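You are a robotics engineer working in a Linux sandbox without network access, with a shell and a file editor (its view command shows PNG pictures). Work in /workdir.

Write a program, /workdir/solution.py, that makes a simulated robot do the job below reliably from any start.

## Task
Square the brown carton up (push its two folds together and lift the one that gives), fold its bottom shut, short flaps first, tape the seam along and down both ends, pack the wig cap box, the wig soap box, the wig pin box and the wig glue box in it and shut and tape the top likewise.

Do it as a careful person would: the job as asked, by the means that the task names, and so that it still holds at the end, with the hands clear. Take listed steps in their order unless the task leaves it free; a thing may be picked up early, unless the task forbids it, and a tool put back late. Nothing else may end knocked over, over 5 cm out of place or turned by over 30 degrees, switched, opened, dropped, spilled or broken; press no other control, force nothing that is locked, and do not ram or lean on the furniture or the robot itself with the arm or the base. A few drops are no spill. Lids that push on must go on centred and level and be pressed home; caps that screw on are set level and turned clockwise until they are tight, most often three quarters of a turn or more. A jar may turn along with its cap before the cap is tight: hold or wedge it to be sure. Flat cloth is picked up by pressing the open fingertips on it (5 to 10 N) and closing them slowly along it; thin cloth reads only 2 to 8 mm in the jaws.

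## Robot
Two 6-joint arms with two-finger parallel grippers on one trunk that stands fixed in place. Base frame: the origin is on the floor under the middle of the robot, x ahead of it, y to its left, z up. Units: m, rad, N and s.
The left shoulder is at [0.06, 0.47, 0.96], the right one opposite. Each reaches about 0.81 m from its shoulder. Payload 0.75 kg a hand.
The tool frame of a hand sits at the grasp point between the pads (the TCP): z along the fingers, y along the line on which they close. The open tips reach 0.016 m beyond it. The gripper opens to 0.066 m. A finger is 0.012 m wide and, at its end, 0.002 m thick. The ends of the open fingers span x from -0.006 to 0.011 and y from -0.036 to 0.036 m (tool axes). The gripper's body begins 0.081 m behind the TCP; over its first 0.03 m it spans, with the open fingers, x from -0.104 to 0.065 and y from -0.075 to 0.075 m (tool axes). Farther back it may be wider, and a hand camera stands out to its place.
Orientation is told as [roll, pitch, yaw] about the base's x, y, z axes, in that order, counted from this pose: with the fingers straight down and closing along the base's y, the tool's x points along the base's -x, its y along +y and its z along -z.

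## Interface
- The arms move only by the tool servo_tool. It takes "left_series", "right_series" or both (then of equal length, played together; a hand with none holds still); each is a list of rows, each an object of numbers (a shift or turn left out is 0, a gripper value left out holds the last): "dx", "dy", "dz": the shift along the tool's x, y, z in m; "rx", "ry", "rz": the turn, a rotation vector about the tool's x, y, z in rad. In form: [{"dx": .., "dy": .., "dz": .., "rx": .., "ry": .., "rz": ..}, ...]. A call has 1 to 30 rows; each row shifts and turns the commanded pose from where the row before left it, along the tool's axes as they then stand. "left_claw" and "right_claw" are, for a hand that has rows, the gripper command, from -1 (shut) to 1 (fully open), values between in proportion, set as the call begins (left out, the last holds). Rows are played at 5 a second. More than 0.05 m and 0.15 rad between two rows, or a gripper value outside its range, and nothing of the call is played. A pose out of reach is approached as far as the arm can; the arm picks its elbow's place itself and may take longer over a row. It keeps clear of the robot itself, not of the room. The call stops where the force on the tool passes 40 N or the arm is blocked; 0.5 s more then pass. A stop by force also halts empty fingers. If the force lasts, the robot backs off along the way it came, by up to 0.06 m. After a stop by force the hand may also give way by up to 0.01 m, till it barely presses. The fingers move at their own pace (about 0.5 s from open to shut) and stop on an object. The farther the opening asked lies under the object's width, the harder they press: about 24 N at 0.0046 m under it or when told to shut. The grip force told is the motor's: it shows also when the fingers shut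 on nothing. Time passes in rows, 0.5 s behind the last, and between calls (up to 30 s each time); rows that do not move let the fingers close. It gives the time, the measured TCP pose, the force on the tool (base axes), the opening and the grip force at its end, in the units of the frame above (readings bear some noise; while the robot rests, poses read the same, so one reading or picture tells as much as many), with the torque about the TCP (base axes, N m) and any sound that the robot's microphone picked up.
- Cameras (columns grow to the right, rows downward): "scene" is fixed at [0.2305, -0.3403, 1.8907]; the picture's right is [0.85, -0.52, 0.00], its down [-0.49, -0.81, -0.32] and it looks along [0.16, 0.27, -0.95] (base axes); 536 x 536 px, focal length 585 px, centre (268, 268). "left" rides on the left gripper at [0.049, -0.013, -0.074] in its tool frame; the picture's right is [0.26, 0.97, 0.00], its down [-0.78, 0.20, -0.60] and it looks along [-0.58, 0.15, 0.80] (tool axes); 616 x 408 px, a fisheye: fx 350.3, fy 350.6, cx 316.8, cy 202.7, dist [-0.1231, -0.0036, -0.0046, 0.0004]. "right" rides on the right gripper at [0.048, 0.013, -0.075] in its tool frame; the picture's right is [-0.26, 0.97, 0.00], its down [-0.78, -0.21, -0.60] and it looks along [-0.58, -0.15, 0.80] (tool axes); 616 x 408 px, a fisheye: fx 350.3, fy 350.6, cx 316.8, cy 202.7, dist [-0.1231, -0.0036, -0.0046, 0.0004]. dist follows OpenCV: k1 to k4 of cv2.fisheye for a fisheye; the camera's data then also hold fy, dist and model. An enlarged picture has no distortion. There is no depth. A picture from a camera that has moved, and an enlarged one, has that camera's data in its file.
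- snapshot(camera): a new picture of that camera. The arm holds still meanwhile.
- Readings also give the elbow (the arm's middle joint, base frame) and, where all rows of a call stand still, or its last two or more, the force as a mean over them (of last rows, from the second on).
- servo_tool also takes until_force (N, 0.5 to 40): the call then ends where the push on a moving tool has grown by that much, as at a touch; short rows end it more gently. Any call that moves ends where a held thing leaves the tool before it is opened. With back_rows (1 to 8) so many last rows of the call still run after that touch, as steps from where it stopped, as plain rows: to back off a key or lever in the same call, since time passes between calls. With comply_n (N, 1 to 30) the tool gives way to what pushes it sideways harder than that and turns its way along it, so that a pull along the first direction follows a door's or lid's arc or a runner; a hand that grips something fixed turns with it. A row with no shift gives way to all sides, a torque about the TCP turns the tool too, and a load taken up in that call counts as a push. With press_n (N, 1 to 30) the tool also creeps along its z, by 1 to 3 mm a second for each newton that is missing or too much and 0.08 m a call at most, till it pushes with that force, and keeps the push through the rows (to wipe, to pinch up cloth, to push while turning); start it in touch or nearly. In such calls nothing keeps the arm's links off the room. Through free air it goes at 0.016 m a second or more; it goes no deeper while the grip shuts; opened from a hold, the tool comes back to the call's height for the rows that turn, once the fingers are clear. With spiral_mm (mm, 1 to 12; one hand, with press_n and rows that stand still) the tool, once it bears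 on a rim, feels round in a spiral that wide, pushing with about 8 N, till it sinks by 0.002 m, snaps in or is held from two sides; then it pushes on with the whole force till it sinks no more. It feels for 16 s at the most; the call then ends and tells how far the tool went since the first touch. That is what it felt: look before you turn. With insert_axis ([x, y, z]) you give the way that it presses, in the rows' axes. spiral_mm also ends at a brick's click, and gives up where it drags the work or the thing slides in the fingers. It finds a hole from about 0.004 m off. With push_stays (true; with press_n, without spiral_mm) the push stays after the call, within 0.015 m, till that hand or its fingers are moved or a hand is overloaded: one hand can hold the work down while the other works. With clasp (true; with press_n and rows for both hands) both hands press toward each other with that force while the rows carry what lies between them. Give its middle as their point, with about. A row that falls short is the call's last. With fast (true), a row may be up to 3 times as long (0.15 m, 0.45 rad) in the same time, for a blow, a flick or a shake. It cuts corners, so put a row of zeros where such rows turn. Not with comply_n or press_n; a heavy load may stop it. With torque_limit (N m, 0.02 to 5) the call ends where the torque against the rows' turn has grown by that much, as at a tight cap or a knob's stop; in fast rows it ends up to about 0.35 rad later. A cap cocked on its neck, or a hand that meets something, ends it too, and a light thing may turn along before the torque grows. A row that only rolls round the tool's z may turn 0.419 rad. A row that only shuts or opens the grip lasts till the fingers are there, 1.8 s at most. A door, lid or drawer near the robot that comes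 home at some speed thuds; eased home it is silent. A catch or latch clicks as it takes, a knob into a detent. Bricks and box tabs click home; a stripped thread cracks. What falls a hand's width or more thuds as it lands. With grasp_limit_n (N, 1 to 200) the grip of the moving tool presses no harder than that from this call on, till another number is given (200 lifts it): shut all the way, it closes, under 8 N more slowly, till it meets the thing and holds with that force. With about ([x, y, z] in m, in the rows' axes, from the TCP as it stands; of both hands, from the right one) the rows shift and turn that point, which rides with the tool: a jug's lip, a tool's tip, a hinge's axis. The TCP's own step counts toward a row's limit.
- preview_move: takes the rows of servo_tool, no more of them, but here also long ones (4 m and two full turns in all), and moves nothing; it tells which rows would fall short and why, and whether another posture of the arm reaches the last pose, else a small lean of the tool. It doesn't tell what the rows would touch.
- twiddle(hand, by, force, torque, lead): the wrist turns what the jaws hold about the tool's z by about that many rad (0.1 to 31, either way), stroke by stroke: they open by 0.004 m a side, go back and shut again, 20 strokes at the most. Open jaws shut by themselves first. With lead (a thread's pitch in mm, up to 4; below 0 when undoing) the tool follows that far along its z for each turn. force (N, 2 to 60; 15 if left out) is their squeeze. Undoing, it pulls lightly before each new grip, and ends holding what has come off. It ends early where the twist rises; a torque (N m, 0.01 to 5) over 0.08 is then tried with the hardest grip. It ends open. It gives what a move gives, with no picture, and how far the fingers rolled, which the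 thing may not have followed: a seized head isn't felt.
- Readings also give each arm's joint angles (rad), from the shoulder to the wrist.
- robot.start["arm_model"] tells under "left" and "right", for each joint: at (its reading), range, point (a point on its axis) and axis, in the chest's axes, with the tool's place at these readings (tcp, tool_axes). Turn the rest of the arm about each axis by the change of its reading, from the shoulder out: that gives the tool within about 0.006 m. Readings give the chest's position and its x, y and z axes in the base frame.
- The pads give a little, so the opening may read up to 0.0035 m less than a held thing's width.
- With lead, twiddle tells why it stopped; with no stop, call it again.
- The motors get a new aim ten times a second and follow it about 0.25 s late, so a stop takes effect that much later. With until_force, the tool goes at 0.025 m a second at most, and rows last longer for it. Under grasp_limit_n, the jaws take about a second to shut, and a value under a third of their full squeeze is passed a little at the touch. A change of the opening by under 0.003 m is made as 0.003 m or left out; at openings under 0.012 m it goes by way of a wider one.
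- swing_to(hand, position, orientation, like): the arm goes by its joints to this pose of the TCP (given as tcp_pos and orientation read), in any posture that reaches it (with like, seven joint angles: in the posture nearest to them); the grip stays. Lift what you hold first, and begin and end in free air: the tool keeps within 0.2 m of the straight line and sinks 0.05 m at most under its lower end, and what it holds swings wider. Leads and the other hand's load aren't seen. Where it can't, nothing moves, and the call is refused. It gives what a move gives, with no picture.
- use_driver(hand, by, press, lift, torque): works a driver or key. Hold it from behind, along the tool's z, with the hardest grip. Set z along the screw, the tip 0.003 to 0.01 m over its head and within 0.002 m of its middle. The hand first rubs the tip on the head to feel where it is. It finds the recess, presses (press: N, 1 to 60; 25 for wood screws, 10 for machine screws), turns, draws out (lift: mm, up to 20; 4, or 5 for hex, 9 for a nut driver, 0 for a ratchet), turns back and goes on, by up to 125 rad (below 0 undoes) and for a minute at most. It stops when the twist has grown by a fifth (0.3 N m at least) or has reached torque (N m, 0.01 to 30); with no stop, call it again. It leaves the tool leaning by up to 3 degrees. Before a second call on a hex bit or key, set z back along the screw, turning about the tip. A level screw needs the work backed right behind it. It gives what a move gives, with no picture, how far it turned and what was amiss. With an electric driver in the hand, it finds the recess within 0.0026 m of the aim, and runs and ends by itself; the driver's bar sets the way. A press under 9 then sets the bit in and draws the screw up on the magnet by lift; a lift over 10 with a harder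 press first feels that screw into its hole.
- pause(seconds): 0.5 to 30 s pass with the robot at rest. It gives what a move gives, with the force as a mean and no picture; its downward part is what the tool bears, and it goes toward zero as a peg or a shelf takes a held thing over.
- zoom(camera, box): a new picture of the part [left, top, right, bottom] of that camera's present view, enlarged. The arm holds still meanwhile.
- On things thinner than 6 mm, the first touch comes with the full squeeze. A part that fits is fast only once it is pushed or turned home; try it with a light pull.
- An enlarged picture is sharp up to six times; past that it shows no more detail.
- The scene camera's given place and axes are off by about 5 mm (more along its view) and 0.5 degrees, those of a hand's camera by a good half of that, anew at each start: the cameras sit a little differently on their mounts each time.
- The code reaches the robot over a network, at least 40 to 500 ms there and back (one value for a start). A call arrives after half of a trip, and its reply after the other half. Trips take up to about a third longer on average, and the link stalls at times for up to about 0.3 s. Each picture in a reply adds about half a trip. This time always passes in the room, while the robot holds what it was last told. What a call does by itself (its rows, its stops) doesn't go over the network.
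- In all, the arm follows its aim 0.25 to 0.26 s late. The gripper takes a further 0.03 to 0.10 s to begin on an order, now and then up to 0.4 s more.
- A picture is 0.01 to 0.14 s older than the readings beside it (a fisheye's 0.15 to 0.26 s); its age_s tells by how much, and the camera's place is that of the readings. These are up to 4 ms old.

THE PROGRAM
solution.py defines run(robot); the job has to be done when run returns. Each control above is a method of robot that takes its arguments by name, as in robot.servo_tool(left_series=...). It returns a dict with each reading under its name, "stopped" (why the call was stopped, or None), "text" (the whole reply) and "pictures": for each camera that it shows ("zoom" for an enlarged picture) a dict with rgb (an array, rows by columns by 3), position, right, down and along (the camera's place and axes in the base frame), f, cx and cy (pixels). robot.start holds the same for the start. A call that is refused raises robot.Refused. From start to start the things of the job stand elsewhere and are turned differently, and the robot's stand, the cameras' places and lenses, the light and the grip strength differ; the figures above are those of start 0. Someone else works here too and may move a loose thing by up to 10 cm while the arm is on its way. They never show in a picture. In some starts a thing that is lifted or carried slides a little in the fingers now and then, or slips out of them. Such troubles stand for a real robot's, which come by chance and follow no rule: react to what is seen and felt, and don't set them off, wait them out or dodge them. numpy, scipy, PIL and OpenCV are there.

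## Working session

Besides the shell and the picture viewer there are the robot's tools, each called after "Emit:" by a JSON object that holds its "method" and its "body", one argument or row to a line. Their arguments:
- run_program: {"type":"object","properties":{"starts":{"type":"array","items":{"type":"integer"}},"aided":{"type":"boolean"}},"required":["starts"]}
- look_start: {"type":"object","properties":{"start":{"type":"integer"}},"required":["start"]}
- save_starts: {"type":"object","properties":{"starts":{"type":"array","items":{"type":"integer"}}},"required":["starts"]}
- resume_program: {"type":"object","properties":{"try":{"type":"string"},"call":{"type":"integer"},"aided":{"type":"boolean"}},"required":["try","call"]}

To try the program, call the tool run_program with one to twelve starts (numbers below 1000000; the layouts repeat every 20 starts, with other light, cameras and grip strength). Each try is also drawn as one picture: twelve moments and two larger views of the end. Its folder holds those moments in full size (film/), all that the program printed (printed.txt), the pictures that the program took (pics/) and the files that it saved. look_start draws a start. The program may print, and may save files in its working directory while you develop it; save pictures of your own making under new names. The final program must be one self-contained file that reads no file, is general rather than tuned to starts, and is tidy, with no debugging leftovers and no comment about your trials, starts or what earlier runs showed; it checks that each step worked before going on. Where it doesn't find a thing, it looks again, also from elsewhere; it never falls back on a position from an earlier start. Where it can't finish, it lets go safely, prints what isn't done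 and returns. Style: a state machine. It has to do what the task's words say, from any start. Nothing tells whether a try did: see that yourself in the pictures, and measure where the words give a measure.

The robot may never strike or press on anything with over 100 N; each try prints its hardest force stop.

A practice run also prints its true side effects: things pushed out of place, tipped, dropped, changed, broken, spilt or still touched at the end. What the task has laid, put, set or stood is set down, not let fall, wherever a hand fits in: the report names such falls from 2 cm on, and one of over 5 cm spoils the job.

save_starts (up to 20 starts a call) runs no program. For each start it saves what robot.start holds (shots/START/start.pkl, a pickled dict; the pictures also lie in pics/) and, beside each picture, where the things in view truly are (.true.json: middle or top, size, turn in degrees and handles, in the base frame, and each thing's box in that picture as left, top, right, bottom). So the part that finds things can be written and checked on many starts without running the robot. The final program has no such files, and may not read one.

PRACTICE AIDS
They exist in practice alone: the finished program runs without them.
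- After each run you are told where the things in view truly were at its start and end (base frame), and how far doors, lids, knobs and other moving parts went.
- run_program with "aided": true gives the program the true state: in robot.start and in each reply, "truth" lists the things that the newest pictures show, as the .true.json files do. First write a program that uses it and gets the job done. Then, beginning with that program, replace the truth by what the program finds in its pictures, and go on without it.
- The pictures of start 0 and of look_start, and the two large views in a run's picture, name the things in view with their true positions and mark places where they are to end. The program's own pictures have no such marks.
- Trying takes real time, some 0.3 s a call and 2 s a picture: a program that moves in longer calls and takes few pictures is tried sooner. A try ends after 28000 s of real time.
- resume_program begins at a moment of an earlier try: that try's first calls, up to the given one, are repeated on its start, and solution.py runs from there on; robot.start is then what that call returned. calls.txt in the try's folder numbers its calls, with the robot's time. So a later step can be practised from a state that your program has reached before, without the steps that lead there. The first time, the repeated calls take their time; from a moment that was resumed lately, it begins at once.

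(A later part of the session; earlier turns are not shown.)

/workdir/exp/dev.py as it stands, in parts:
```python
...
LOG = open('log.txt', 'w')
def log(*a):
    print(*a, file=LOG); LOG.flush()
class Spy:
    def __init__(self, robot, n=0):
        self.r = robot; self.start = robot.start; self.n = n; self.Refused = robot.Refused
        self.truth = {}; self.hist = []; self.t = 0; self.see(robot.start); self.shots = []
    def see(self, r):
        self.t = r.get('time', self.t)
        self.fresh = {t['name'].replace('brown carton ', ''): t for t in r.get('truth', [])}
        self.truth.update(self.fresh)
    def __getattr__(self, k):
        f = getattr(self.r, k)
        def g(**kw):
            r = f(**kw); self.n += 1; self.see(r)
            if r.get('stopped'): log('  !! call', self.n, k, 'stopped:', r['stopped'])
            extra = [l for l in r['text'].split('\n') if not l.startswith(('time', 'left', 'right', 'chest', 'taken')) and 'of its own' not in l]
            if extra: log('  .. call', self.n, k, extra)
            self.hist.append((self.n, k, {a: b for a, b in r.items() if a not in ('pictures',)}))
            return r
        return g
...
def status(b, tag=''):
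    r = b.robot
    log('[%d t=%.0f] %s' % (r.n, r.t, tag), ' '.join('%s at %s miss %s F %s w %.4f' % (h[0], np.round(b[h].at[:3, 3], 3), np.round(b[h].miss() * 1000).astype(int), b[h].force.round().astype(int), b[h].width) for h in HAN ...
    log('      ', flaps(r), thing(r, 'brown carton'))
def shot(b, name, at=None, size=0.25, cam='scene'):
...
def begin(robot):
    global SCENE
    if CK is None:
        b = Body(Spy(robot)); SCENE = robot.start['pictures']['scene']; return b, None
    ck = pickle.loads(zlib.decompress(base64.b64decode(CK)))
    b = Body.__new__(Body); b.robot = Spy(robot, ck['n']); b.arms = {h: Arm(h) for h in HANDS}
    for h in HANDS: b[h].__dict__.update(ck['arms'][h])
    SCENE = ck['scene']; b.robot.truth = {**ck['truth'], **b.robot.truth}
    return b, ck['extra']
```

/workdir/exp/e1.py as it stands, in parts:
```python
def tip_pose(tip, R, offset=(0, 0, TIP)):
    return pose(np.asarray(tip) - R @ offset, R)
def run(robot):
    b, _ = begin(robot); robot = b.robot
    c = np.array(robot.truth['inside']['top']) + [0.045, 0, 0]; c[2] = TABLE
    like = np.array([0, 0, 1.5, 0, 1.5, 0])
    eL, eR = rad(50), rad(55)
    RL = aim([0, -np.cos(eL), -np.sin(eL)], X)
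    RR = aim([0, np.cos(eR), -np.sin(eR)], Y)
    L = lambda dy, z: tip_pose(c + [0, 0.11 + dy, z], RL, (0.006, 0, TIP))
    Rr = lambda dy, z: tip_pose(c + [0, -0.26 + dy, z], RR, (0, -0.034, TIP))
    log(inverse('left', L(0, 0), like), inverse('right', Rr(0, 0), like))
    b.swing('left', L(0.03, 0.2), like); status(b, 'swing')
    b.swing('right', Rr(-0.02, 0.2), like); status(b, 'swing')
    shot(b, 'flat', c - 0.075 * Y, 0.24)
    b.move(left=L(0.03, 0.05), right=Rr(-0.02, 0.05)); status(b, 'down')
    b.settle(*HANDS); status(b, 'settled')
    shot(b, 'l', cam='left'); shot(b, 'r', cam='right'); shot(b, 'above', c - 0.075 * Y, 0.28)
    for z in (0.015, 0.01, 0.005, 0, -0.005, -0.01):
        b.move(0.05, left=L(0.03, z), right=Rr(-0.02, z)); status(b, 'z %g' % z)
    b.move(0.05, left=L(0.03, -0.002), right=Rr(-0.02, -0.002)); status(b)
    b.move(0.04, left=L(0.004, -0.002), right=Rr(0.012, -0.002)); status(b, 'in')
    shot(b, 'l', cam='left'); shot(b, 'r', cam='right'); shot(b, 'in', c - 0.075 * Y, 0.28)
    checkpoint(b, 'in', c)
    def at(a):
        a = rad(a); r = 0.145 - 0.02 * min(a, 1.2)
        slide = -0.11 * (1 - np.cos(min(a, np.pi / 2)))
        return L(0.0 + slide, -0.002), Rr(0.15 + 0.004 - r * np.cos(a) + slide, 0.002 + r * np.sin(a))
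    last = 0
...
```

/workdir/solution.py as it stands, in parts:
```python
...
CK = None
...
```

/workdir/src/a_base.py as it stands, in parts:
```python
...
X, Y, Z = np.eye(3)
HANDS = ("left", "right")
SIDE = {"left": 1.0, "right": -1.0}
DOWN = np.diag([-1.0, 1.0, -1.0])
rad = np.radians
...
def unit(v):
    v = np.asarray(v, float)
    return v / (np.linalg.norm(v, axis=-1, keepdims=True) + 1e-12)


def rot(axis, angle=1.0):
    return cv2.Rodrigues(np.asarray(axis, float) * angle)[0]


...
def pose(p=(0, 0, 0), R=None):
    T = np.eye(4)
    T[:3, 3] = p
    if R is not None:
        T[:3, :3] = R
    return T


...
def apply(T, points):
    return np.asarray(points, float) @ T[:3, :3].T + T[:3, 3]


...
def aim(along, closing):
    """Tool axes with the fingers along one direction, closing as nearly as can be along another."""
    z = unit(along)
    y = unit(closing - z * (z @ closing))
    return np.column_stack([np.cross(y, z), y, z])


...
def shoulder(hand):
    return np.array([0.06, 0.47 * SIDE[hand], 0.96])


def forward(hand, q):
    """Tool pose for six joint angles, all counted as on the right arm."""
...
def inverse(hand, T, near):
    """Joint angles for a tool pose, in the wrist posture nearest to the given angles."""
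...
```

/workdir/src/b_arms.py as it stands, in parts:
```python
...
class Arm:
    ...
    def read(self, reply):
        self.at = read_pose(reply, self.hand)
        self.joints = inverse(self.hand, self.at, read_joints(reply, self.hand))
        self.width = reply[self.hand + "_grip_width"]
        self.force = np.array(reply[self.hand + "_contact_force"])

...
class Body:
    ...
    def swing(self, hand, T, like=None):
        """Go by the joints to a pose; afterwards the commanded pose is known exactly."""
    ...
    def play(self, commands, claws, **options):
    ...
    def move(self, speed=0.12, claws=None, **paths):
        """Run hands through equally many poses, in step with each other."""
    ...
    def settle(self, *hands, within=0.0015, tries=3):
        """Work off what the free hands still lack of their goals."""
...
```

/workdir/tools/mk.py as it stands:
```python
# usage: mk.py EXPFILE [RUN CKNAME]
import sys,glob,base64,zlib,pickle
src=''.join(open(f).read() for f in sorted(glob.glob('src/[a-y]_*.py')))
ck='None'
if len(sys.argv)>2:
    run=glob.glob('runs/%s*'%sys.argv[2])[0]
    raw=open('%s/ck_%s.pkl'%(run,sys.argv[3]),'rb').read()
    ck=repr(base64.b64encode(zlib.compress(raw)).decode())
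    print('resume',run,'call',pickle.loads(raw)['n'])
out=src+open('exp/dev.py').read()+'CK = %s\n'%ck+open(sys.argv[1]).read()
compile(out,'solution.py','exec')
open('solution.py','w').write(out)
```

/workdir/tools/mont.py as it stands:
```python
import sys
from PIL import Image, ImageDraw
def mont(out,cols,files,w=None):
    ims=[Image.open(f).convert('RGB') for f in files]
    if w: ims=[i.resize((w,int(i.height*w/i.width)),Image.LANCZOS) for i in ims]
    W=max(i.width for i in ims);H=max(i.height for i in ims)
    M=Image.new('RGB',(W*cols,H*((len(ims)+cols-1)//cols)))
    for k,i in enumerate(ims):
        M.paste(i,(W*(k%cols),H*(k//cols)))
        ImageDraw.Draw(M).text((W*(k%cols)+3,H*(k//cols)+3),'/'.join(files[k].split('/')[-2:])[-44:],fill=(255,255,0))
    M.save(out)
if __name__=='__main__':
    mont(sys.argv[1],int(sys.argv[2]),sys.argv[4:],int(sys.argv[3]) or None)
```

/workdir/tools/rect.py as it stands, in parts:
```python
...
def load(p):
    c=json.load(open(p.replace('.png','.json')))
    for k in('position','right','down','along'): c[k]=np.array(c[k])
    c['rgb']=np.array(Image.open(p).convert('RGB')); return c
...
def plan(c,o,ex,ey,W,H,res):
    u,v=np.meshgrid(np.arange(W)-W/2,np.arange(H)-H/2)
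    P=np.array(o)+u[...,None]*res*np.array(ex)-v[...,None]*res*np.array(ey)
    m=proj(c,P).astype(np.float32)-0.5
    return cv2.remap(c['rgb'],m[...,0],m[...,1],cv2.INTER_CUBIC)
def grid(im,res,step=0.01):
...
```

Emit:
{"method": "run_program", "body": {
  "starts": [0],
  "aided": true
}}

```text
start 0: the program crashed; ended at 18 s after 16 calls; force stops 1, the hardest at 40 N; side effects: pc gun is still touched; picture: runs/004_start0/film.png
truly, at the start (base frame, m): wig cap box middle [0.391, -0.276, 0.761], turned -79.0 degrees; brown carton inside top [0.455, 0.165, 0.818], turned -90.0 degrees; wig soap box middle [0.475, -0.256, 0.76], turned -78.0 degrees; wig pin box middle [0.555, -0.238, 0.758], turned -76.0 degrees; wig glue box middle [0.625, -0.222, 0.759], turned -75.0 degrees; brown carton front bottom flap middle [0.411, 0.165, 0.742], turned to 0.0 degrees (shut 90.0, open 0.0); brown carton left bottom flap middle [0.415, 0.2, 0.748], turned to 0.0 degrees (shut 90.0, open 0.0); brown carton back bottom flap middle [0.411, 0.015, 0.751], turned to 0.0 degrees (shut 90.0, open 0.0); brown carton left wall middle [0.5, 0.2, 0.748], turned to 2.0 degrees (shut 90.0, open 0.0); brown carton back wall middle [0.5, 0.015, 0.751], turned to 178.0 degrees (shut 90.0, open 0.0); brown carton right wall middle [0.5, -0.02, 0.744], turned to 2.0 degrees (shut 90.0, open 0.0); brown carton left top flap middle [0.585, 0.2, 0.748], turned to 0.0 degrees (shut 90.0, open 0.0); brown carton front top flap middle [0.589, 0.165, 0.742], turned to 0.0 degrees (shut 90.0, open 0.0); brown carton back top flap middle [0.589, 0.015, 0.751], turned to 0.0 degrees (shut 90.0, open 0.0); red tape gun middle [0.501, 0.411, 0.773], turned 3.0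 degrees; packing tray middle [0.505, 0.411, 0.745], turned -87.0 degrees
truly, at the end (base frame, m): brown carton middle [0.5, 0.165, 0.742], turned -90.0 degrees; wig cap box middle [0.391, -0.276, 0.761], turned -79.0 degrees; brown carton inside top [0.455, 0.165, 0.818], turned -90.0 degrees; wig soap box middle [0.475, -0.256, 0.76], turned -78.0 degrees; wig pin box middle [0.555, -0.238, 0.758], turned -76.0 degrees; wig glue box middle [0.625, -0.222, 0.759], turned -75.0 degrees; brown carton right wall middle [0.5, -0.02, 0.744], turned to 2.0 degrees (shut 90.0, open 0.0); red tape gun middle [0.509, 0.409, 0.773], turned 4.0 degrees; brown carton back wall middle [0.5, 0.015, 0.751], turned to 178.0 degrees (shut 90.0, open 0.0); packing tray middle [0.506, 0.411, 0.745], turned -87.0 degrees; brown carton right bottom flap middle [0.415, -0.02, 0.744], turned to -0.0 degrees (shut 90.0, open 0.0); brown carton right top flap middle [0.585, -0.02, 0.744], turned to -0.0 degrees (shut 90.0, open 0.0); brown carton left wall middle [0.5, 0.2, 0.748], turned to 2.0 degrees (shut 90.0, open 0.0); brown carton left top flap middle [0.585, 0.2, 0.748], turned to 0.0 degrees (shut 90.0, open 0.0); brown carton back bottom flap middle [0.411, 0.015, 0.751], turned to 0.0 degrees (shut 90.0, open 0.0); brown carton back top flap middle [0.589, 0.015, 0.751], turned to 0.0 degrees (shut 90.0, open 0.0)
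truly, parts that move: brown carton front bottom flap turns from 90 (shut) to 0 (open) degrees: 0 at the start, 0 to 0 on the way, 0 at the end; brown carton left bottom flap turns from 90 (shut) to 0 (open) degrees: 0 at the start, 0 to 0 on the way, 0 at the end; brown carton back bottom flap turns from 90 (shut) to 0 (open) degrees: 0 at the start, 0 to 0 on the way, 0 at the end; brown carton left wall turns from 90 (shut) to 0 (open) degrees: 2 at the start, 2 to 2 on the way, 2 at the end; brown carton back wall turns from 90 (shut) to 0 (open) degrees: 178 at the start, 178 to 178 on the way, 178 at the end; brown carton right wall turns from 90 (shut) to 0 (open) degrees: 2 at the start, 2 to 2 on the way, 2 at the end; brown carton left top flap turns from 90 (shut) to 0 (open) degrees: 0 at the start, 0 to 0 on the way, 0 at the end; brown carton front top flap turns from 90 (shut) to 0 (open) degrees: 0 at the start, 0 to 0 on the way, 0 at the end
Traceback (most recent call last):
  File "solution.py", line 319, in run
    b.move(0.05, left=L(0.03, z), right=Rr(-0.02, z)); status(b, 'z %g' % z)
    ~~~~~~^^^^^^^^^^^^^^^^^^^^^^^^^^^^^^^^^^^^^^^^^^^
  File "solution.py", line 219, in move
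    self.play(commands, claws or {})
    ~~~~~~~~~^^^^^^^^^^^^^^^^^^^^^^^
  File "solution.py", line 204, in play
    raise Trouble("the move was stopped: %s" % self.reply["stopped"])
<run_path>.Trouble: the move was stopped: stopped in row 1 (left hand): the force on the tool passed its limit at 40 N (the readings are from after the stop); the commanded pose is now the measured one
```

```bash
cd /workdir; cat > tools/last.sh <<'E'
#!/bin/bash
# print log of the last run and build a montage of its dev shots
d=$(ls -d runs/* | tail -1); [ -n "$1" ] && d=$(ls -d runs/$1* | tail -1)
echo $d; cut -c1-260 $d/log.txt | tail -${N:-70}
fs=$(ls $d/s[0-9]*.png 2>/dev/null); [ -n "$fs" ] && python3 tools/mont.py /tmp/m.png ${C:-4} ${W:-420} $fs
E
chmod +x tools/last.sh; tools/last.sh
```

```text
runs/004_start0
[-0.1372  0.7549  1.6795 -0.9759  0.877   2.1496] [0.565  0.8901 1.2659 0.7566 0.7834 0.0692]
[1 t=3] swing l at [0.499 0.311 0.954] miss [-1  0 -2] F [ 2 -1  6] w 0.0660
       bbf=0 btf=0 bw=178 fbf=0 ftf=0 lbf=0 ltf=0 lw=2 rw=2 None
[2 t=5] swing l at [0.499 0.311 0.952] miss [-1  1 -4] F [-1 -1  4] w 0.0660 r at [ 0.497 -0.101  0.964] miss [-3 -4 -9] F [-18 -11  -2] w 0.0660
       bbf=0 btf=0 bw=178 ftf=0 lbf=0 ltf=0 lw=2 rw=2 None
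[4 t=7] down l at [0.495 0.311 0.798] miss [-5  0 -8] F [4 0 5] w 0.0660 r at [ 0.496 -0.099  0.81 ] miss [ -4  -3 -13] F [4 2 5] w 0.0660
       bbf=0 btf=0 bw=178 lbf=0 ltf=0 lw=2 rbf=-0 rw=2 None
[7 t=11] settled l at [0.5   0.31  0.805] miss [ 0  0 -1] F [16 -1 -8] w 0.0660 r at [ 0.5   -0.096  0.824] miss [0 1 1] F [20 11 -6] w 0.0660
       bbf=0 btf=0 bw=178 lbf=0 ltf=0 lw=2 rbf=-0 rw=2 None
[11 t=13] z 0.015 l at [0.504 0.311 0.778] miss [4 0 7] F [-15   2  10] w 0.0660 r at [ 0.501 -0.095  0.796] miss [1 1 9] F [2 2 5] w 0.0660
       bbf=0 btf=0 bw=178 ltf=0 lw=2 rbf=-0 rtf=-0 rw=2 ('', [0.5, 0.165, 0.742], -90.0, 0)
[12 t=14] z 0.01 l at [0.506 0.31  0.778] miss [ 6 -1 12] F [-16   2  16] w 0.0660 r at [ 0.503 -0.095  0.793] miss [ 3  2 10] F [1 0 6] w 0.0660
       bbf=0 btf=0 bw=178 ltf=0 lw=2 rbf=-0 rtf=-0 rw=2 ('', [0.5, 0.165, 0.742], -90.0, 0)
[13 t=15] z 0.005 l at [0.508 0.31  0.778] miss [ 8 -1 17] F [-16   2  20] w 0.0660 r at [ 0.503 -0.095  0.787] miss [ 3  1 10] F [-4 -4  4] w 0.0660
       bbf=0 btf=0 bw=178 ltf=0 lw=2 rbf=-0 rtf=-0 rw=2 ('', [0.5, 0.165, 0.742], -90.0, 0)
[14 t=16] z 0 l at [0.51  0.31  0.778] miss [10 -1 22] F [-18   3  25] w 0.0660 r at [ 0.502 -0.095  0.782] miss [2 1 9] F [-16 -10   4] w 0.0660
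       bbf=0 btf=0 bw=178 ltf=0 lw=2 rbf=-0 rtf=-0 rw=2 ('', [0.5, 0.165, 0.742], -90.0, 0)
[15 t=16] z -0.005 l at [0.513 0.309 0.778] miss [13 -2 27] F [-21   3  31] w 0.0660 r at [ 0.504 -0.094  0.777] miss [ 4  3 10] F [-14  -9   6] w 0.0660
       bbf=0 btf=0 bw=178 ltf=0 lw=2 rbf=-0 rtf=-0 rw=2 ('', [0.5, 0.165, 0.742], -90.0, 0)
  !! call 16 servo_tool stopped: stopped in row 1 (left hand): the force on the tool passed its limit at 40 N (the readings are from after the stop); the commanded pose is now the measured one
  .. call 16 servo_tool ['stops so far: 1, the hardest at 40 N', 'stopped in row 1 (left hand): the force on the tool passed its limit at 40 N (the readings are from after the stop); the commanded pose is now the measured one']
```

View /tmp/m.png

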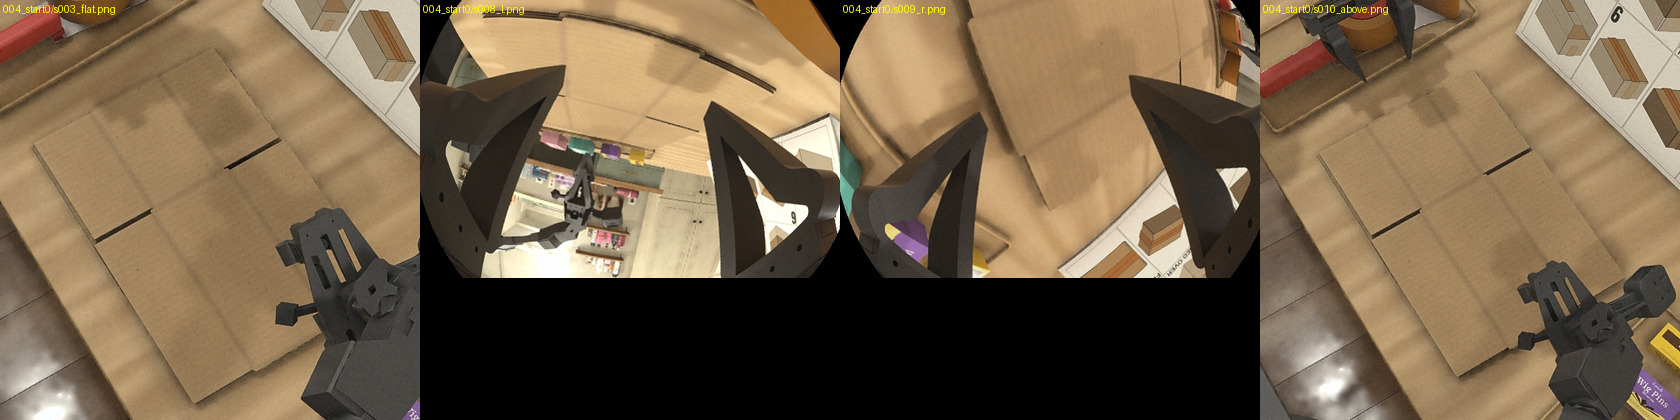

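```bash
cd /workdir
cat > exp/ident.py <<'E'
def run(robot):
    b, _ = begin(robot); robot = b.robot
    like = np.array([0, 0, 1.5, 0, 1.5, 0])
    rng = np.random.default_rng(2)
    b.swing('left', pose([0.4, 0.4, 1.02], DOWN), like)
    b.swing('right', pose([0.4, -0.3, 1.02], DOWN), like)
    P = []
    p = np.array([0.36, -0.12, 1.1]); v = unit(p - [0, 0.06, 0] - SCENE['position']); z = unit(Y - v * (v @ Y))
    for k, (cl, w) in enumerate(((np.cross(z, v), 0.066), (np.cross(z, v), 0.0), (v, 0.066))):
        T = pose(p, aim(z, cl))
        if k == 0 and T[2, 0] > 0: T = pose(p, aim(z, -cl))
        b.move(right=T, claws={'right': w}); b.settle('right')
        P.append((b['right'].at, shot(b, 'hand', p - 0.08 * z, 0.15)))
    b.move(right=pose([0.4, -0.3, 1.02], DOWN))
    L = []
    for k in range(9):
        g = {}
        for h in HANDS:
            s = SIDE[h]
            while True:
                T = pose([rng.uniform(.28, .5), 0.02 + s * rng.uniform(.13, .35), rng.uniform(.92, 1.05)], aim([rng.uniform(-.2, .6), -s * rng.uniform(0, 1.5), -1], rot(Z, -s * rng.uniform(0, 1.5)) @ Y))
                q = inverse(h, T, like)
                if q[2] > 0.8 and q[4] > 0.4: break
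            g[h] = q
        for j in range(4):
            if j: g = {h: g[h] + sg[h] * 0.07 * (1 if j % 2 else -1) for h in HANDS}
            else: sg = {h: rng.choice([-1, 1], 6) * [1, 1, 1, 1, 1, 1] for h in HANDS}
            for h in HANDS: sg[h][2] = -sg[h][1] if k % 2 else sg[h][2]
            n = int(max(np.abs(g[h] - b[h].q).sum() for h in HANDS) / 0.13) + 2 + (6 if j == 3 else 0)
            dq = {h: g[h] - b[h].q for h in HANDS}
            b.play({h: [forward(h, b[h].q + dq[h] * (i + 1) / n) for i in range(n)] for h in HANDS}, {})
            for h in HANDS:
                b[h].q = g[h]; L.append((h, j, g[h], dq[h], b[h].joints - g[h], b[h].force))
    pickle.dump((P, L), open('L.pkl', 'wb'))
E
python3 tools/mk.py exp/ident.py
```

```text
(no output)
```

Emit:
{"method": "run_program", "body": {
  "starts": [0]
}}

```text
start 0: the program ran to its end; ended at 133 s after 54 calls; force stops 0; side effects: none; picture: runs/005_start0/film.png
truly, at the start (base frame, m): wig cap box middle [0.391, -0.276, 0.761], turned -79.0 degrees; brown carton inside top [0.455, 0.165, 0.818], turned -90.0 degrees; wig soap box middle [0.475, -0.256, 0.76], turned -78.0 degrees; wig pin box middle [0.555, -0.238, 0.758], turned -76.0 degrees; wig glue box middle [0.625, -0.222, 0.759], turned -75.0 degrees; brown carton front bottom flap middle [0.411, 0.165, 0.742], turned to 0.0 degrees (shut 90.0, open 0.0); brown carton left bottom flap middle [0.415, 0.2, 0.748], turned to 0.0 degrees (shut 90.0, open 0.0); brown carton back bottom flap middle [0.411, 0.015, 0.751], turned to 0.0 degrees (shut 90.0, open 0.0); brown carton left wall middle [0.5, 0.2, 0.748], turned to 2.0 degrees (shut 90.0, open 0.0); brown carton back wall middle [0.5, 0.015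, 0.751], turned to 178.0 degrees (shut 90.0, open 0.0); brown carton right wall middle [0.5, -0.02, 0.744], turned to 2.0 degrees (shut 90.0, open 0.0); brown carton left top flap middle [0.585, 0.2, 0.748], turned to 0.0 degrees (shut 90.0, open 0.0); brown carton front top flap middle [0.589, 0.165, 0.742], turned to 0.0 degrees (shut 90.0, open 0.0); brown carton back top flap middle [0.589, 0.015, 0.751], turned to 0.0 degrees (shut 90.0, open 0.0); red tape gun middle [0.501, 0.411, 0.773], turned 3.0 degrees; packing tray middle [0.505, 0.411, 0.745], turned -87.0 degrees
truly, at the end (base frame, m): wig cap box middle [0.391, -0.276, 0.761], turned -79.0 degrees; brown carton inside top [0.455, 0.165, 0.818], turned -90.0 degrees; wig soap box middle [0.475, -0.256, 0.76], turned -78.0 degrees; wig pin box middle [0.555, -0.238, 0.758], turned -76.0 degrees; wig glue box middle [0.625, -0.222, 0.759], turned -75.0 degrees; brown carton left bottom flap middle [0.415, 0.2, 0.748], turned to 0.0 degrees (shut 90.0, open 0.0); brown carton front bottom flap middle [0.411, 0.165, 0.742], turned to 0.0 degrees (shut 90.0, open 0.0); brown carton left wall middle [0.5, 0.2, 0.748], turned to 2.0 degrees (shut 90.0, open 0.0); brown carton back bottom flap middle [0.411, 0.015, 0.751], turned to 0.0 degrees (shut 90.0, open 0.0); brown carton right bottom flap middle [0.415, -0.02, 0.744], turned to -0.0 degrees (shut 90.0, open 0.0); brown carton back wall middle [0.5, 0.015, 0.751], turned to 178.0 degrees (shut 90.0, open 0.0); brown carton left top flap middle [0.585, 0.2, 0.748], turned to 0.0 degrees (shut 90.0, open 0.0); brown carton front top flap middle [0.589, 0.165, 0.742], turned to 0.0 degrees (shut 90.0, open 0.0); brown carton right wall middle [0.5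, -0.02, 0.744], turned to 2.0 degrees (shut 90.0, open 0.0); red tape gun middle [0.501, 0.411, 0.773], turned 3.0 degrees; packing tray middle [0.505, 0.411, 0.745], turned -87.0 degrees
truly, parts that move: brown carton front bottom flap turns from 90 (shut) to 0 (open) degrees: 0 at the start, 0 to 0 on the way, 0 at the end; brown carton left bottom flap turns from 90 (shut) to 0 (open) degrees: 0 at the start, 0 to 0 on the way, 0 at the end; brown carton back bottom flap turns from 90 (shut) to 0 (open) degrees: 0 at the start, 0 to 0 on the way, 0 at the end; brown carton left wall turns from 90 (shut) to 0 (open) degrees: 2 at the start, 2 to 2 on the way, 2 at the end; brown carton back wall turns from 90 (shut) to 0 (open) degrees: 178 at the start, 178 to 178 on the way, 178 at the end; brown carton right wall turns from 90 (shut) to 0 (open) degrees: 2 at the start, 2 to 2 on the way, 2 at the end; brown carton left top flap turns from 90 (shut) to 0 (open) degrees: 0 at the start, 0 to 0 on the way, 0 at the end; brown carton front top flap turns from 90 (shut) to 0 (open) degrees: 0 at the start, 0 to 0 on the way, 0 at the end
```

```bash
cd /workdir; cat > /tmp/a.py <<'E'
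exec(open('src/a_base.py').read())
import pickle,sys,glob
sys.path.insert(0,'tools')
import rect
from PIL import Image
np.set_printoptions(precision=1,suppress=True,linewidth=200)
P,L=pickle.load(open(glob.glob('runs/005*')[0]+'/L.pkl','rb'))
out=[]
for k,(T,c) in enumerate(P):
    out.append(rect.grid(rect.plan(c,apply(T,[0,0,-0.1]),T[:3,2],T[:3,1] if k<2 else T[:3,0],640,600,0.0004),0.0004))
Image.fromarray(np.hstack(out)).save('/tmp/m.png')
def levers(h,q):
    T=forward(h,q); s=shoulder(h); u=rot(Z,q[0])@X
    el=s+rot(Z,q[0])@rot(Y,q[1])@[.06,0,.3]; w=T[:3,3]-.2*T[:3,2]; g=T[:3,3]-0.1*T[:3,2]
    a5=rot(Z,q[0])@rot(Y,q[1]+q[2]); 
    m=np.cross(g-w,-Z)
    return [1,((g-s)@u+0.8*(w-s)@u+0.9*(el-s)@u),((g-el)@u+0.6*(w-el)@u),m@a5[:,2]*10,m@(a5@rot(Z,q[3]))[:,1]*10,1]
for h in HANDS:
  for j in range(6):
    D=[(levers(h,q)[j],np.sign(dq[j]),e[j],n) for hh,n,q,dq,e,f in L if hh==h and abs(dq[j])>0.05]
    D=np.array(D); A=np.c_[np.ones(len(D)),D[:,0],-D[:,1],-D[:,1]*np.abs(D[:,0])]
    if j in(0,5): A=A[:,[0,2]]
    x=np.linalg.lstsq(A,D[:,2],rcond=None)[0]
    print(h,j,x*1000,'res',(A@x-D[:,2]).std().round(4),'lever range',D[:,0].min().round(2),D[:,0].max().round(2))
E
python3 /tmp/a.py
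```

```text
left 0 [-61.   10.2] res 0.0386 lever range 1.0 1.0
left 1 [ 92.4   5.9  36.6 -27.1] res 0.0466 lever range 0.36 1.07
left 2 [  89.1 -376.1  -65.   150. ] res 0.0624 lever range 0.41 0.49
left 3 [-138.8  120.3   11.1  -15.3] res 0.0301 lever range -0.27 0.8
left 4 [-46.9  26.3  -6.   75.7] res 0.0377 lever range -0.25 0.34
left 5 [-29.6   3.3] res 0.0368 lever range 1.0 1.0
right 0 [182.6  60.5] res 0.2072 lever range 1.0 1.0
right 1 [ 2026.1 -2228.2    10.2   -35. ] res 0.1579 lever range 0.48 1.02
right 2 [-3506.1  7718.5   -16.1   141.6] res 0.4002 lever range 0.33 0.52
right 3 [1966.2 2499.5   76.3 -144.3] res 0.3447 lever range -0.78 0.03
right 4 [393.7 785.4  -3.2 191.1] res 0.2455 lever range -0.51 0.43
right 5 [3111.4  114.9] res 0.7044 lever range 1.0 1.0
```

View /tmp/m.png

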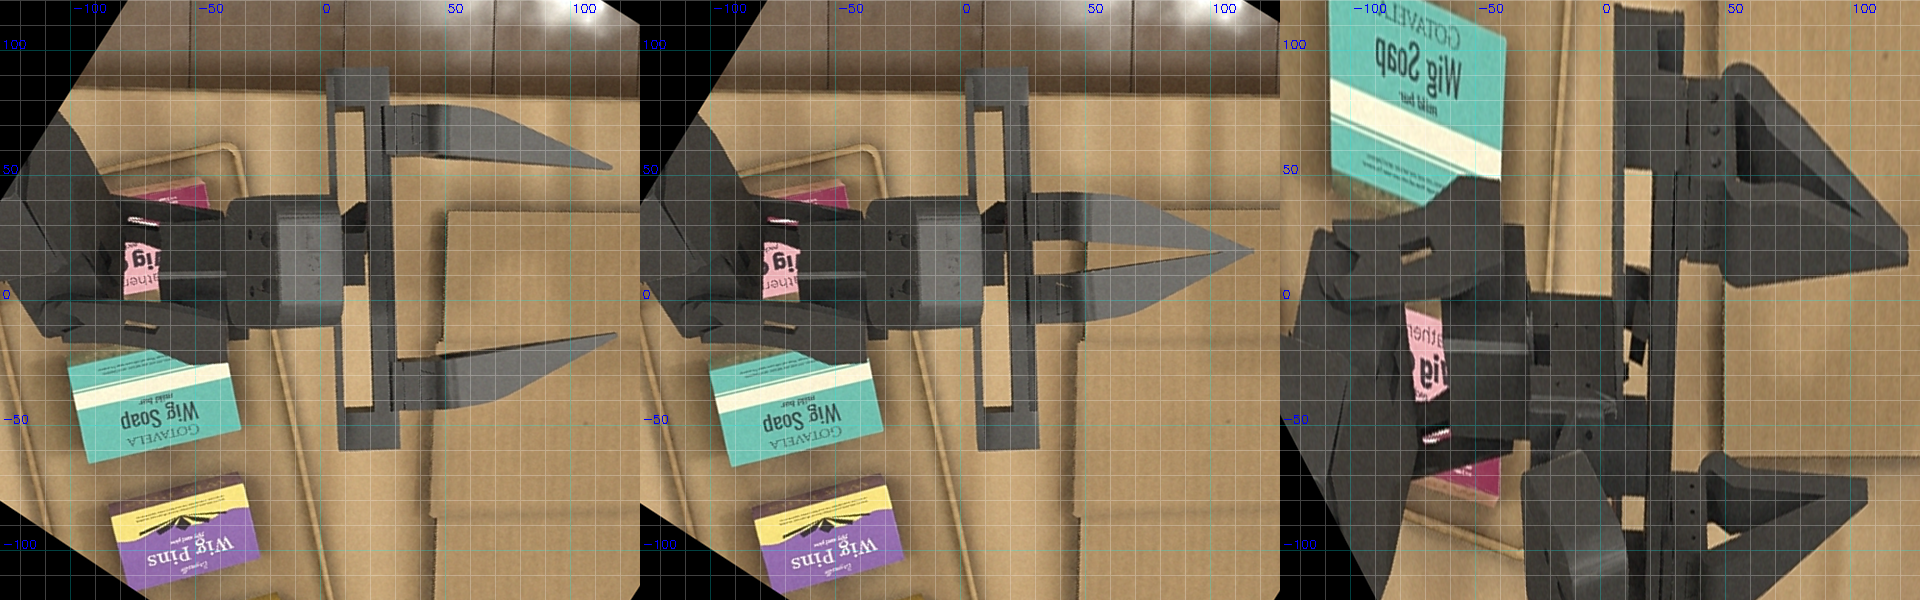

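```bash
cd /workdir; cut -c1-420 runs/005*/log.txt | head -8; cat > /tmp/b.py <<'E'
exec(open('src/a_base.py').read())
import pickle,sys,glob
np.set_printoptions(precision=2,suppress=True,linewidth=200)
P,L=pickle.load(open(glob.glob('runs/005*')[0]+'/L.pkl','rb'))
for l in L[:14]:
    if l[0]=='left': print(l[0],l[1],l[2],l[3],l[4]*1000)
E
python3 /tmp/b.py
```

```text
left 0 [-0.39 -0.09  1.96 -0.78  1.18  1.12] [-0.19 -0.05  0.22 -0.78 -0.25  1.32] [ 2.77 27.74  1.62  7.76  3.18 -3.24]
left 1 [-0.32 -0.16  2.03 -0.71  1.25  1.05] [ 0.07 -0.07  0.07  0.07  0.07 -0.07] [-31.36  57.58 -30.21 -26.81 -30.86  30.25]
left 2 [-0.39 -0.09  1.96 -0.78  1.18  1.12] [-0.07  0.07 -0.07 -0.07 -0.07  0.07] [-23.41  26.04 -18.73 -12.57 -22.32  18.69]
left 3 [-0.32 -0.16  2.03 -0.71  1.25  1.05] [ 0.07 -0.07  0.07  0.07  0.07 -0.07] [-30.61  56.9  -31.41 -22.72 -31.06  30.12]
left 0 [-0.4   0.01  2.19 -1.24  0.81  1.72] [-0.08  0.16  0.16 -0.53 -0.45  0.67] [-30.25  32.16 -46.23 -31.58  -8.19  29.63]
left 1 [-0.33 -0.06  2.26 -1.17  0.88  1.79] [ 0.07 -0.07  0.07  0.07  0.07  0.07] [ -91.19  102.73  -98.34 -104.27  -70.54  -10.51]
left 2 [-0.4   0.01  2.19 -1.24  0.81  1.72] [-0.07  0.07 -0.07 -0.07 -0.07 -0.07] [-73.79  90.62 -97.59 -87.16 -54.07 -12.6 ]
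```

```bash
cd /workdir; python3 - <<'E'
s=open('exp/dev.py').read()
s=s.replace("""            extra = [l for l in r['text'].split('\\n') if not l.startswith(('time', 'left', 'right', 'chest', 'taken')) and 'of its own' not in l]
""","""            extra = [l for l in r['text'].split('\\n') if not l.split(':')[0].endswith(KNOWN) and 'of its own' not in l]
""")
s=s.replace("class Spy:","""KNOWN = ('time', 'tcp_pos', 'orientation', 'contact_force', 'mean force', 'wrist_torque', 'grip_width', 'grip_force', 'joint angles', '_elbow', "z of", 'chest position', 'chest axes', 'taken')
class Spy:""")
s=s.replace("""            self.hist.append((self.n, k, {a: b for a, b in r.items() if a not in ('pictures',)}))
""","""            arms = {h: dict(BODY[0][h].__dict__) for h in HANDS} if BODY else None
            with open('hist.pkl', 'ab') as o: pickle.dump((self.n, k, {a: b for a, b in r.items() if a not in ('pictures',)}, arms), o)
""")
s=s.replace("def log(*a):","BODY = []\ndef log(*a):")
s=s.replace("SCENE = robot.start['pictures']['scene']; return b, None","SCENE = robot.start['pictures']['scene']; BODY.append(b); return b, None")
s=s.replace("    return b, ck['extra']","    BODY.append(b)\n    return b, ck['extra']")
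open('exp/dev.py','w').write(s)
s=open('exp/ident.py').read()
a=s.index("    p = np.array"); e=s.index("    L = []")
s=s[:a]+"""    p = np.array([0.36, -0.12, 1.1]); v = unit(p - [0, 0.06, 0] - SCENE['position']); z = unit(X + 0.3 * Y - v * (v @ (X + 0.3 * Y)))
    T = pose([0.42, -0.3, 1.02], aim(z, v))
    b.swing('right', T, like); status(b)
    P.append((b['right'].at, shot(b, 'hand', T[:3, 3] - 0.08 * z, 0.15)))
    b.swing('right', pose([0.4, -0.3, 1.02], DOWN), like); status(b)
"""+s[e:]
s=s.replace("range(9)","range(7)").replace("b[h].force))","b[h].force)); log(h, j, np.round((b[h].joints - g[h]) * 1000))")
open('exp/ident.py','w').write(s)
E
python3 tools/mk.py exp/ident.py
```

```text
(no output)
```

Emit:
{"method": "run_program", "body": {
  "starts": [0],
  "aided": true
}}

```text
start 0: the program crashed; ended at 4 s after 3 calls; force stops 0; side effects: none; picture: runs/006_start0/film.png
truly, at the start (base frame, m): wig cap box middle [0.391, -0.276, 0.761], turned -79.0 degrees; brown carton inside top [0.455, 0.165, 0.818], turned -90.0 degrees; wig soap box middle [0.475, -0.256, 0.76], turned -78.0 degrees; wig pin box middle [0.555, -0.238, 0.758], turned -76.0 degrees; wig glue box middle [0.625, -0.222, 0.759], turned -75.0 degrees; brown carton front bottom flap middle [0.411, 0.165, 0.742], turned to 0.0 degrees (shut 90.0, open 0.0); brown carton left bottom flap middle [0.415, 0.2, 0.748], turned to 0.0 degrees (shut 90.0, open 0.0); brown carton back bottom flap middle [0.411, 0.015, 0.751], turned to 0.0 degrees (shut 90.0, open 0.0); brown carton left wall middle [0.5, 0.2, 0.748], turned to 2.0 degrees (shut 90.0, open 0.0); brown carton back wall middle [0.5, 0.015, 0.751], turned to 178.0 degrees (shut 90.0, open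 0.0); brown carton right wall middle [0.5, -0.02, 0.744], turned to 2.0 degrees (shut 90.0, open 0.0); brown carton left top flap middle [0.585, 0.2, 0.748], turned to 0.0 degrees (shut 90.0, open 0.0); brown carton front top flap middle [0.589, 0.165, 0.742], turned to 0.0 degrees (shut 90.0, open 0.0); brown carton back top flap middle [0.589, 0.015, 0.751], turned to 0.0 degrees (shut 90.0, open 0.0); red tape gun middle [0.501, 0.411, 0.773], turned 3.0 degrees; packing tray middle [0.505, 0.411, 0.745], turned -87.0 degrees
truly, at the end (base frame, m): wig cap box middle [0.391, -0.276, 0.761], turned -79.0 degrees; brown carton inside top [0.455, 0.165, 0.818], turned -90.0 degrees; wig soap box middle [0.475, -0.256, 0.76], turned -78.0 degrees; wig pin box middle [0.555, -0.238, 0.758], turned -76.0 degrees; wig glue box middle [0.625, -0.222, 0.759], turned -75.0 degrees; red tape gun middle [0.501, 0.411, 0.773], turned 3.0 degrees; packing tray middle [0.505, 0.411, 0.745], turned -87.0 degrees; order tray middle [0.508, -0.249, 0.745], turned -77.0 degrees; brown carton left bottom flap middle [0.415, 0.2, 0.748], turned to 0.0 degrees (shut 90.0, open 0.0); brown carton left wall middle [0.5, 0.2, 0.748], turned to 2.0 degrees (shut 90.0, open 0.0); brown carton front bottom flap middle [0.411, 0.165, 0.742], turned to 0.0 degrees (shut 90.0, open 0.0); brown carton left top flap middle [0.585, 0.2, 0.748], turned to 0.0 degrees (shut 90.0, open 0.0); brown carton right bottom flap middle [0.415, -0.02, 0.744], turned to -0.0 degrees (shut 90.0, open 0.0); brown carton front top flap middle [0.589, 0.165, 0.742], turned to 0.0 degrees (shut 90.0, open 0.0); brown carton right wall middle [0.5, -0.02, 0.744], turned to 2.0 degrees (shut 90.0, open 0.0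); brown carton back bottom flap middle [0.411, 0.015, 0.751], turned to 0.0 degrees (shut 90.0, open 0.0)
truly, parts that move: brown carton front bottom flap turns from 90 (shut) to 0 (open) degrees: 0 at the start, 0 to 0 on the way, 0 at the end; brown carton left bottom flap turns from 90 (shut) to 0 (open) degrees: 0 at the start, 0 to 0 on the way, 0 at the end; brown carton back bottom flap turns from 90 (shut) to 0 (open) degrees: 0 at the start, 0 to 0 on the way, 0 at the end; brown carton left wall turns from 90 (shut) to 0 (open) degrees: 2 at the start, 2 to 2 on the way, 2 at the end; brown carton back wall turns from 90 (shut) to 0 (open) degrees: 178 at the start, 178 to 178 on the way, 178 at the end; brown carton right wall turns from 90 (shut) to 0 (open) degrees: 2 at the start, 2 to 2 on the way, 2 at the end; brown carton left top flap turns from 90 (shut) to 0 (open) degrees: 0 at the start, 0 to 0 on the way, 0 at the end; brown carton front top flap turns from 90 (shut) to 0 (open) degrees: 0 at the start, 0 to 0 on the way, 0 at the end
Traceback (most recent call last):
  File "solution.py", line 313, in run
    b.swing('right', T, like); status(b)
    ~~~~~~~^^^^^^^^^^^^^^^^^^
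  File "solution.py", line 188, in swing
    self.take(self.robot.swing_to(hand=hand, position=T[:3, 3].tolist(), orientation=angles.tolist(),
              ~~~~~~~~~~~~~~~~~~~^^^^^^^^^^^^^^^^^^^^^^^^^^^^^^^^^^^^^^^^^^^^^^^^^^^^^^^^^^^^^^^^^^^^
  File "solution.py", line 261, in g
    r = f(**kw); self.n += 1; self.see(r)
Refused: it found no way there; nothing moved
```

```bash
cd /workdir; cut -c1-300 runs/006*/log.txt | head -24; sed -i 's/runs\/005/runs\/006/; s/T\[:3,1\] if k<2 else T\[:3,0\],640,600/T[:3,0],700,700/' /tmp/a.py; python3 /tmp/a.py
```

```text
Traceback (most recent call last):
  File "/tmp/a.py", line 7, in <module>
    P,L=pickle.load(open(glob.glob('runs/006*')[0]+'/L.pkl','rb'))
                    ~~~~^^^^^^^^^^^^^^^^^^^^^^^^^^^^^^^^^^^^^^^^^
FileNotFoundError: [Errno 2] No such file or directory: 'runs/006_start0/L.pkl'
```

View /tmp/m.png

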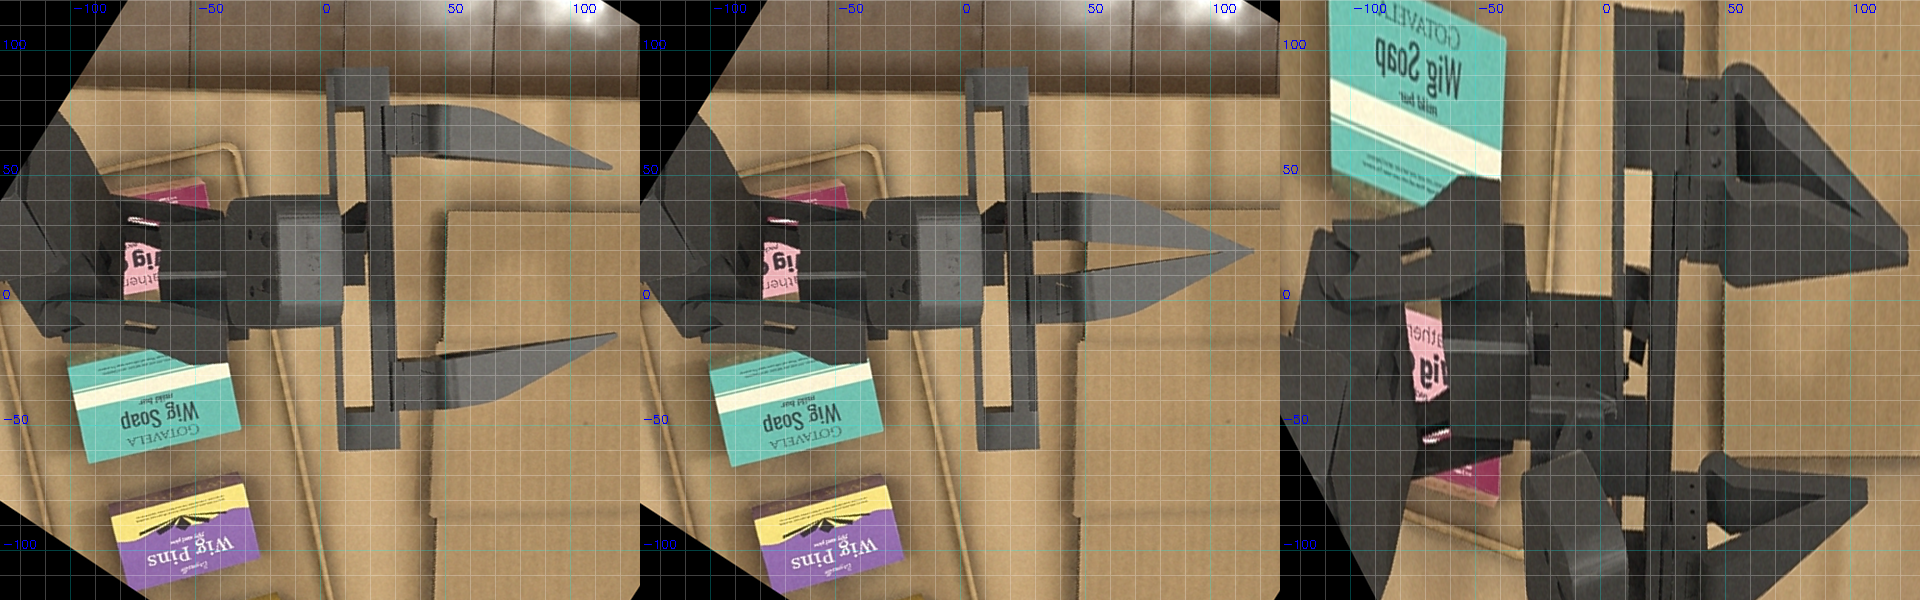

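```bash
cd /workdir; python3 - <<'E'
s=open('exp/ident.py').read()
a=s.index("    p = np.array"); e=s.index("    L = []")
s=s[:a]+s[e:]
s=s.replace("; log(h, j, np.round((b[h].joints - g[h]) * 1000))","").replace("range(7)","range(6)")
e=open('exp/e1.py').read()
e=e.replace("def run(robot):\n    b, _ = begin(robot); robot = b.robot\n","def square(b):\n    robot = b.robot\n")
e=e.replace("    RL = aim([0, -np.cos(eL), -np.sin(eL)], X)\n    RR = aim([0, np.cos(eR), -np.sin(eR)], Y)\n","")
e=e.replace("L = lambda dy, z: tip_pose(c + [0, 0.11 + dy, z], RL,","L = lambda dy, z, e=75: tip_pose(c + [0, 0.11 + dy, z], aim([0, -np.cos(rad(e)), -np.sin(rad(e))], X),")
e=e.replace("Rr = lambda dy, z: tip_pose(c + [0, -0.26 + dy, z], RR,","Rr = lambda dy, z, e=55: tip_pose(c + [0, -0.26 + dy, z], aim([0.25 * np.cos(rad(e)), np.cos(rad(e)), -np.sin(rad(e))], Y + Z),")
e=e.replace("    shot(b, 'flat', c - 0.075 * Y, 0.24)\n","").replace("L(0.03,","L(0.02,")
e=e.replace("    shot(b, 'l', cam='left'); shot(b, 'r', cam='right'); shot(b, 'above', c - 0.075 * Y, 0.28)\n","")
e=e.replace("b.settle(*HANDS); status(b, 'settled')","pass")
e=e.replace("(0.015, 0.01, 0.005, 0, -0.005, -0.01)","(0.02, 0.01, 0.003, -0.004, -0.011)")
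e=e.replace("return L(0.0 + slide, -0.002), Rr(0.15 + 0.004 - r * np.cos(a) + slide, 0.002 + r * np.sin(a))","return L(0.0 + slide, -0.002 + 0.02 * np.clip(a - 0.7, 0, 1), np.interp(a, [0, 0.7, 1.6], [75, 62, 33])), Rr(0.15 + 0.004 - r * np.cos(a) + slide, 0.002 + r * np.sin(a), np.interp(a, [0, 1.2], [55, 30]))")
open('exp/e2.py','w').write(s+"    square(b)\n"+e)
E
python3 tools/mk.py exp/e2.py
```

```text
(no output)
```

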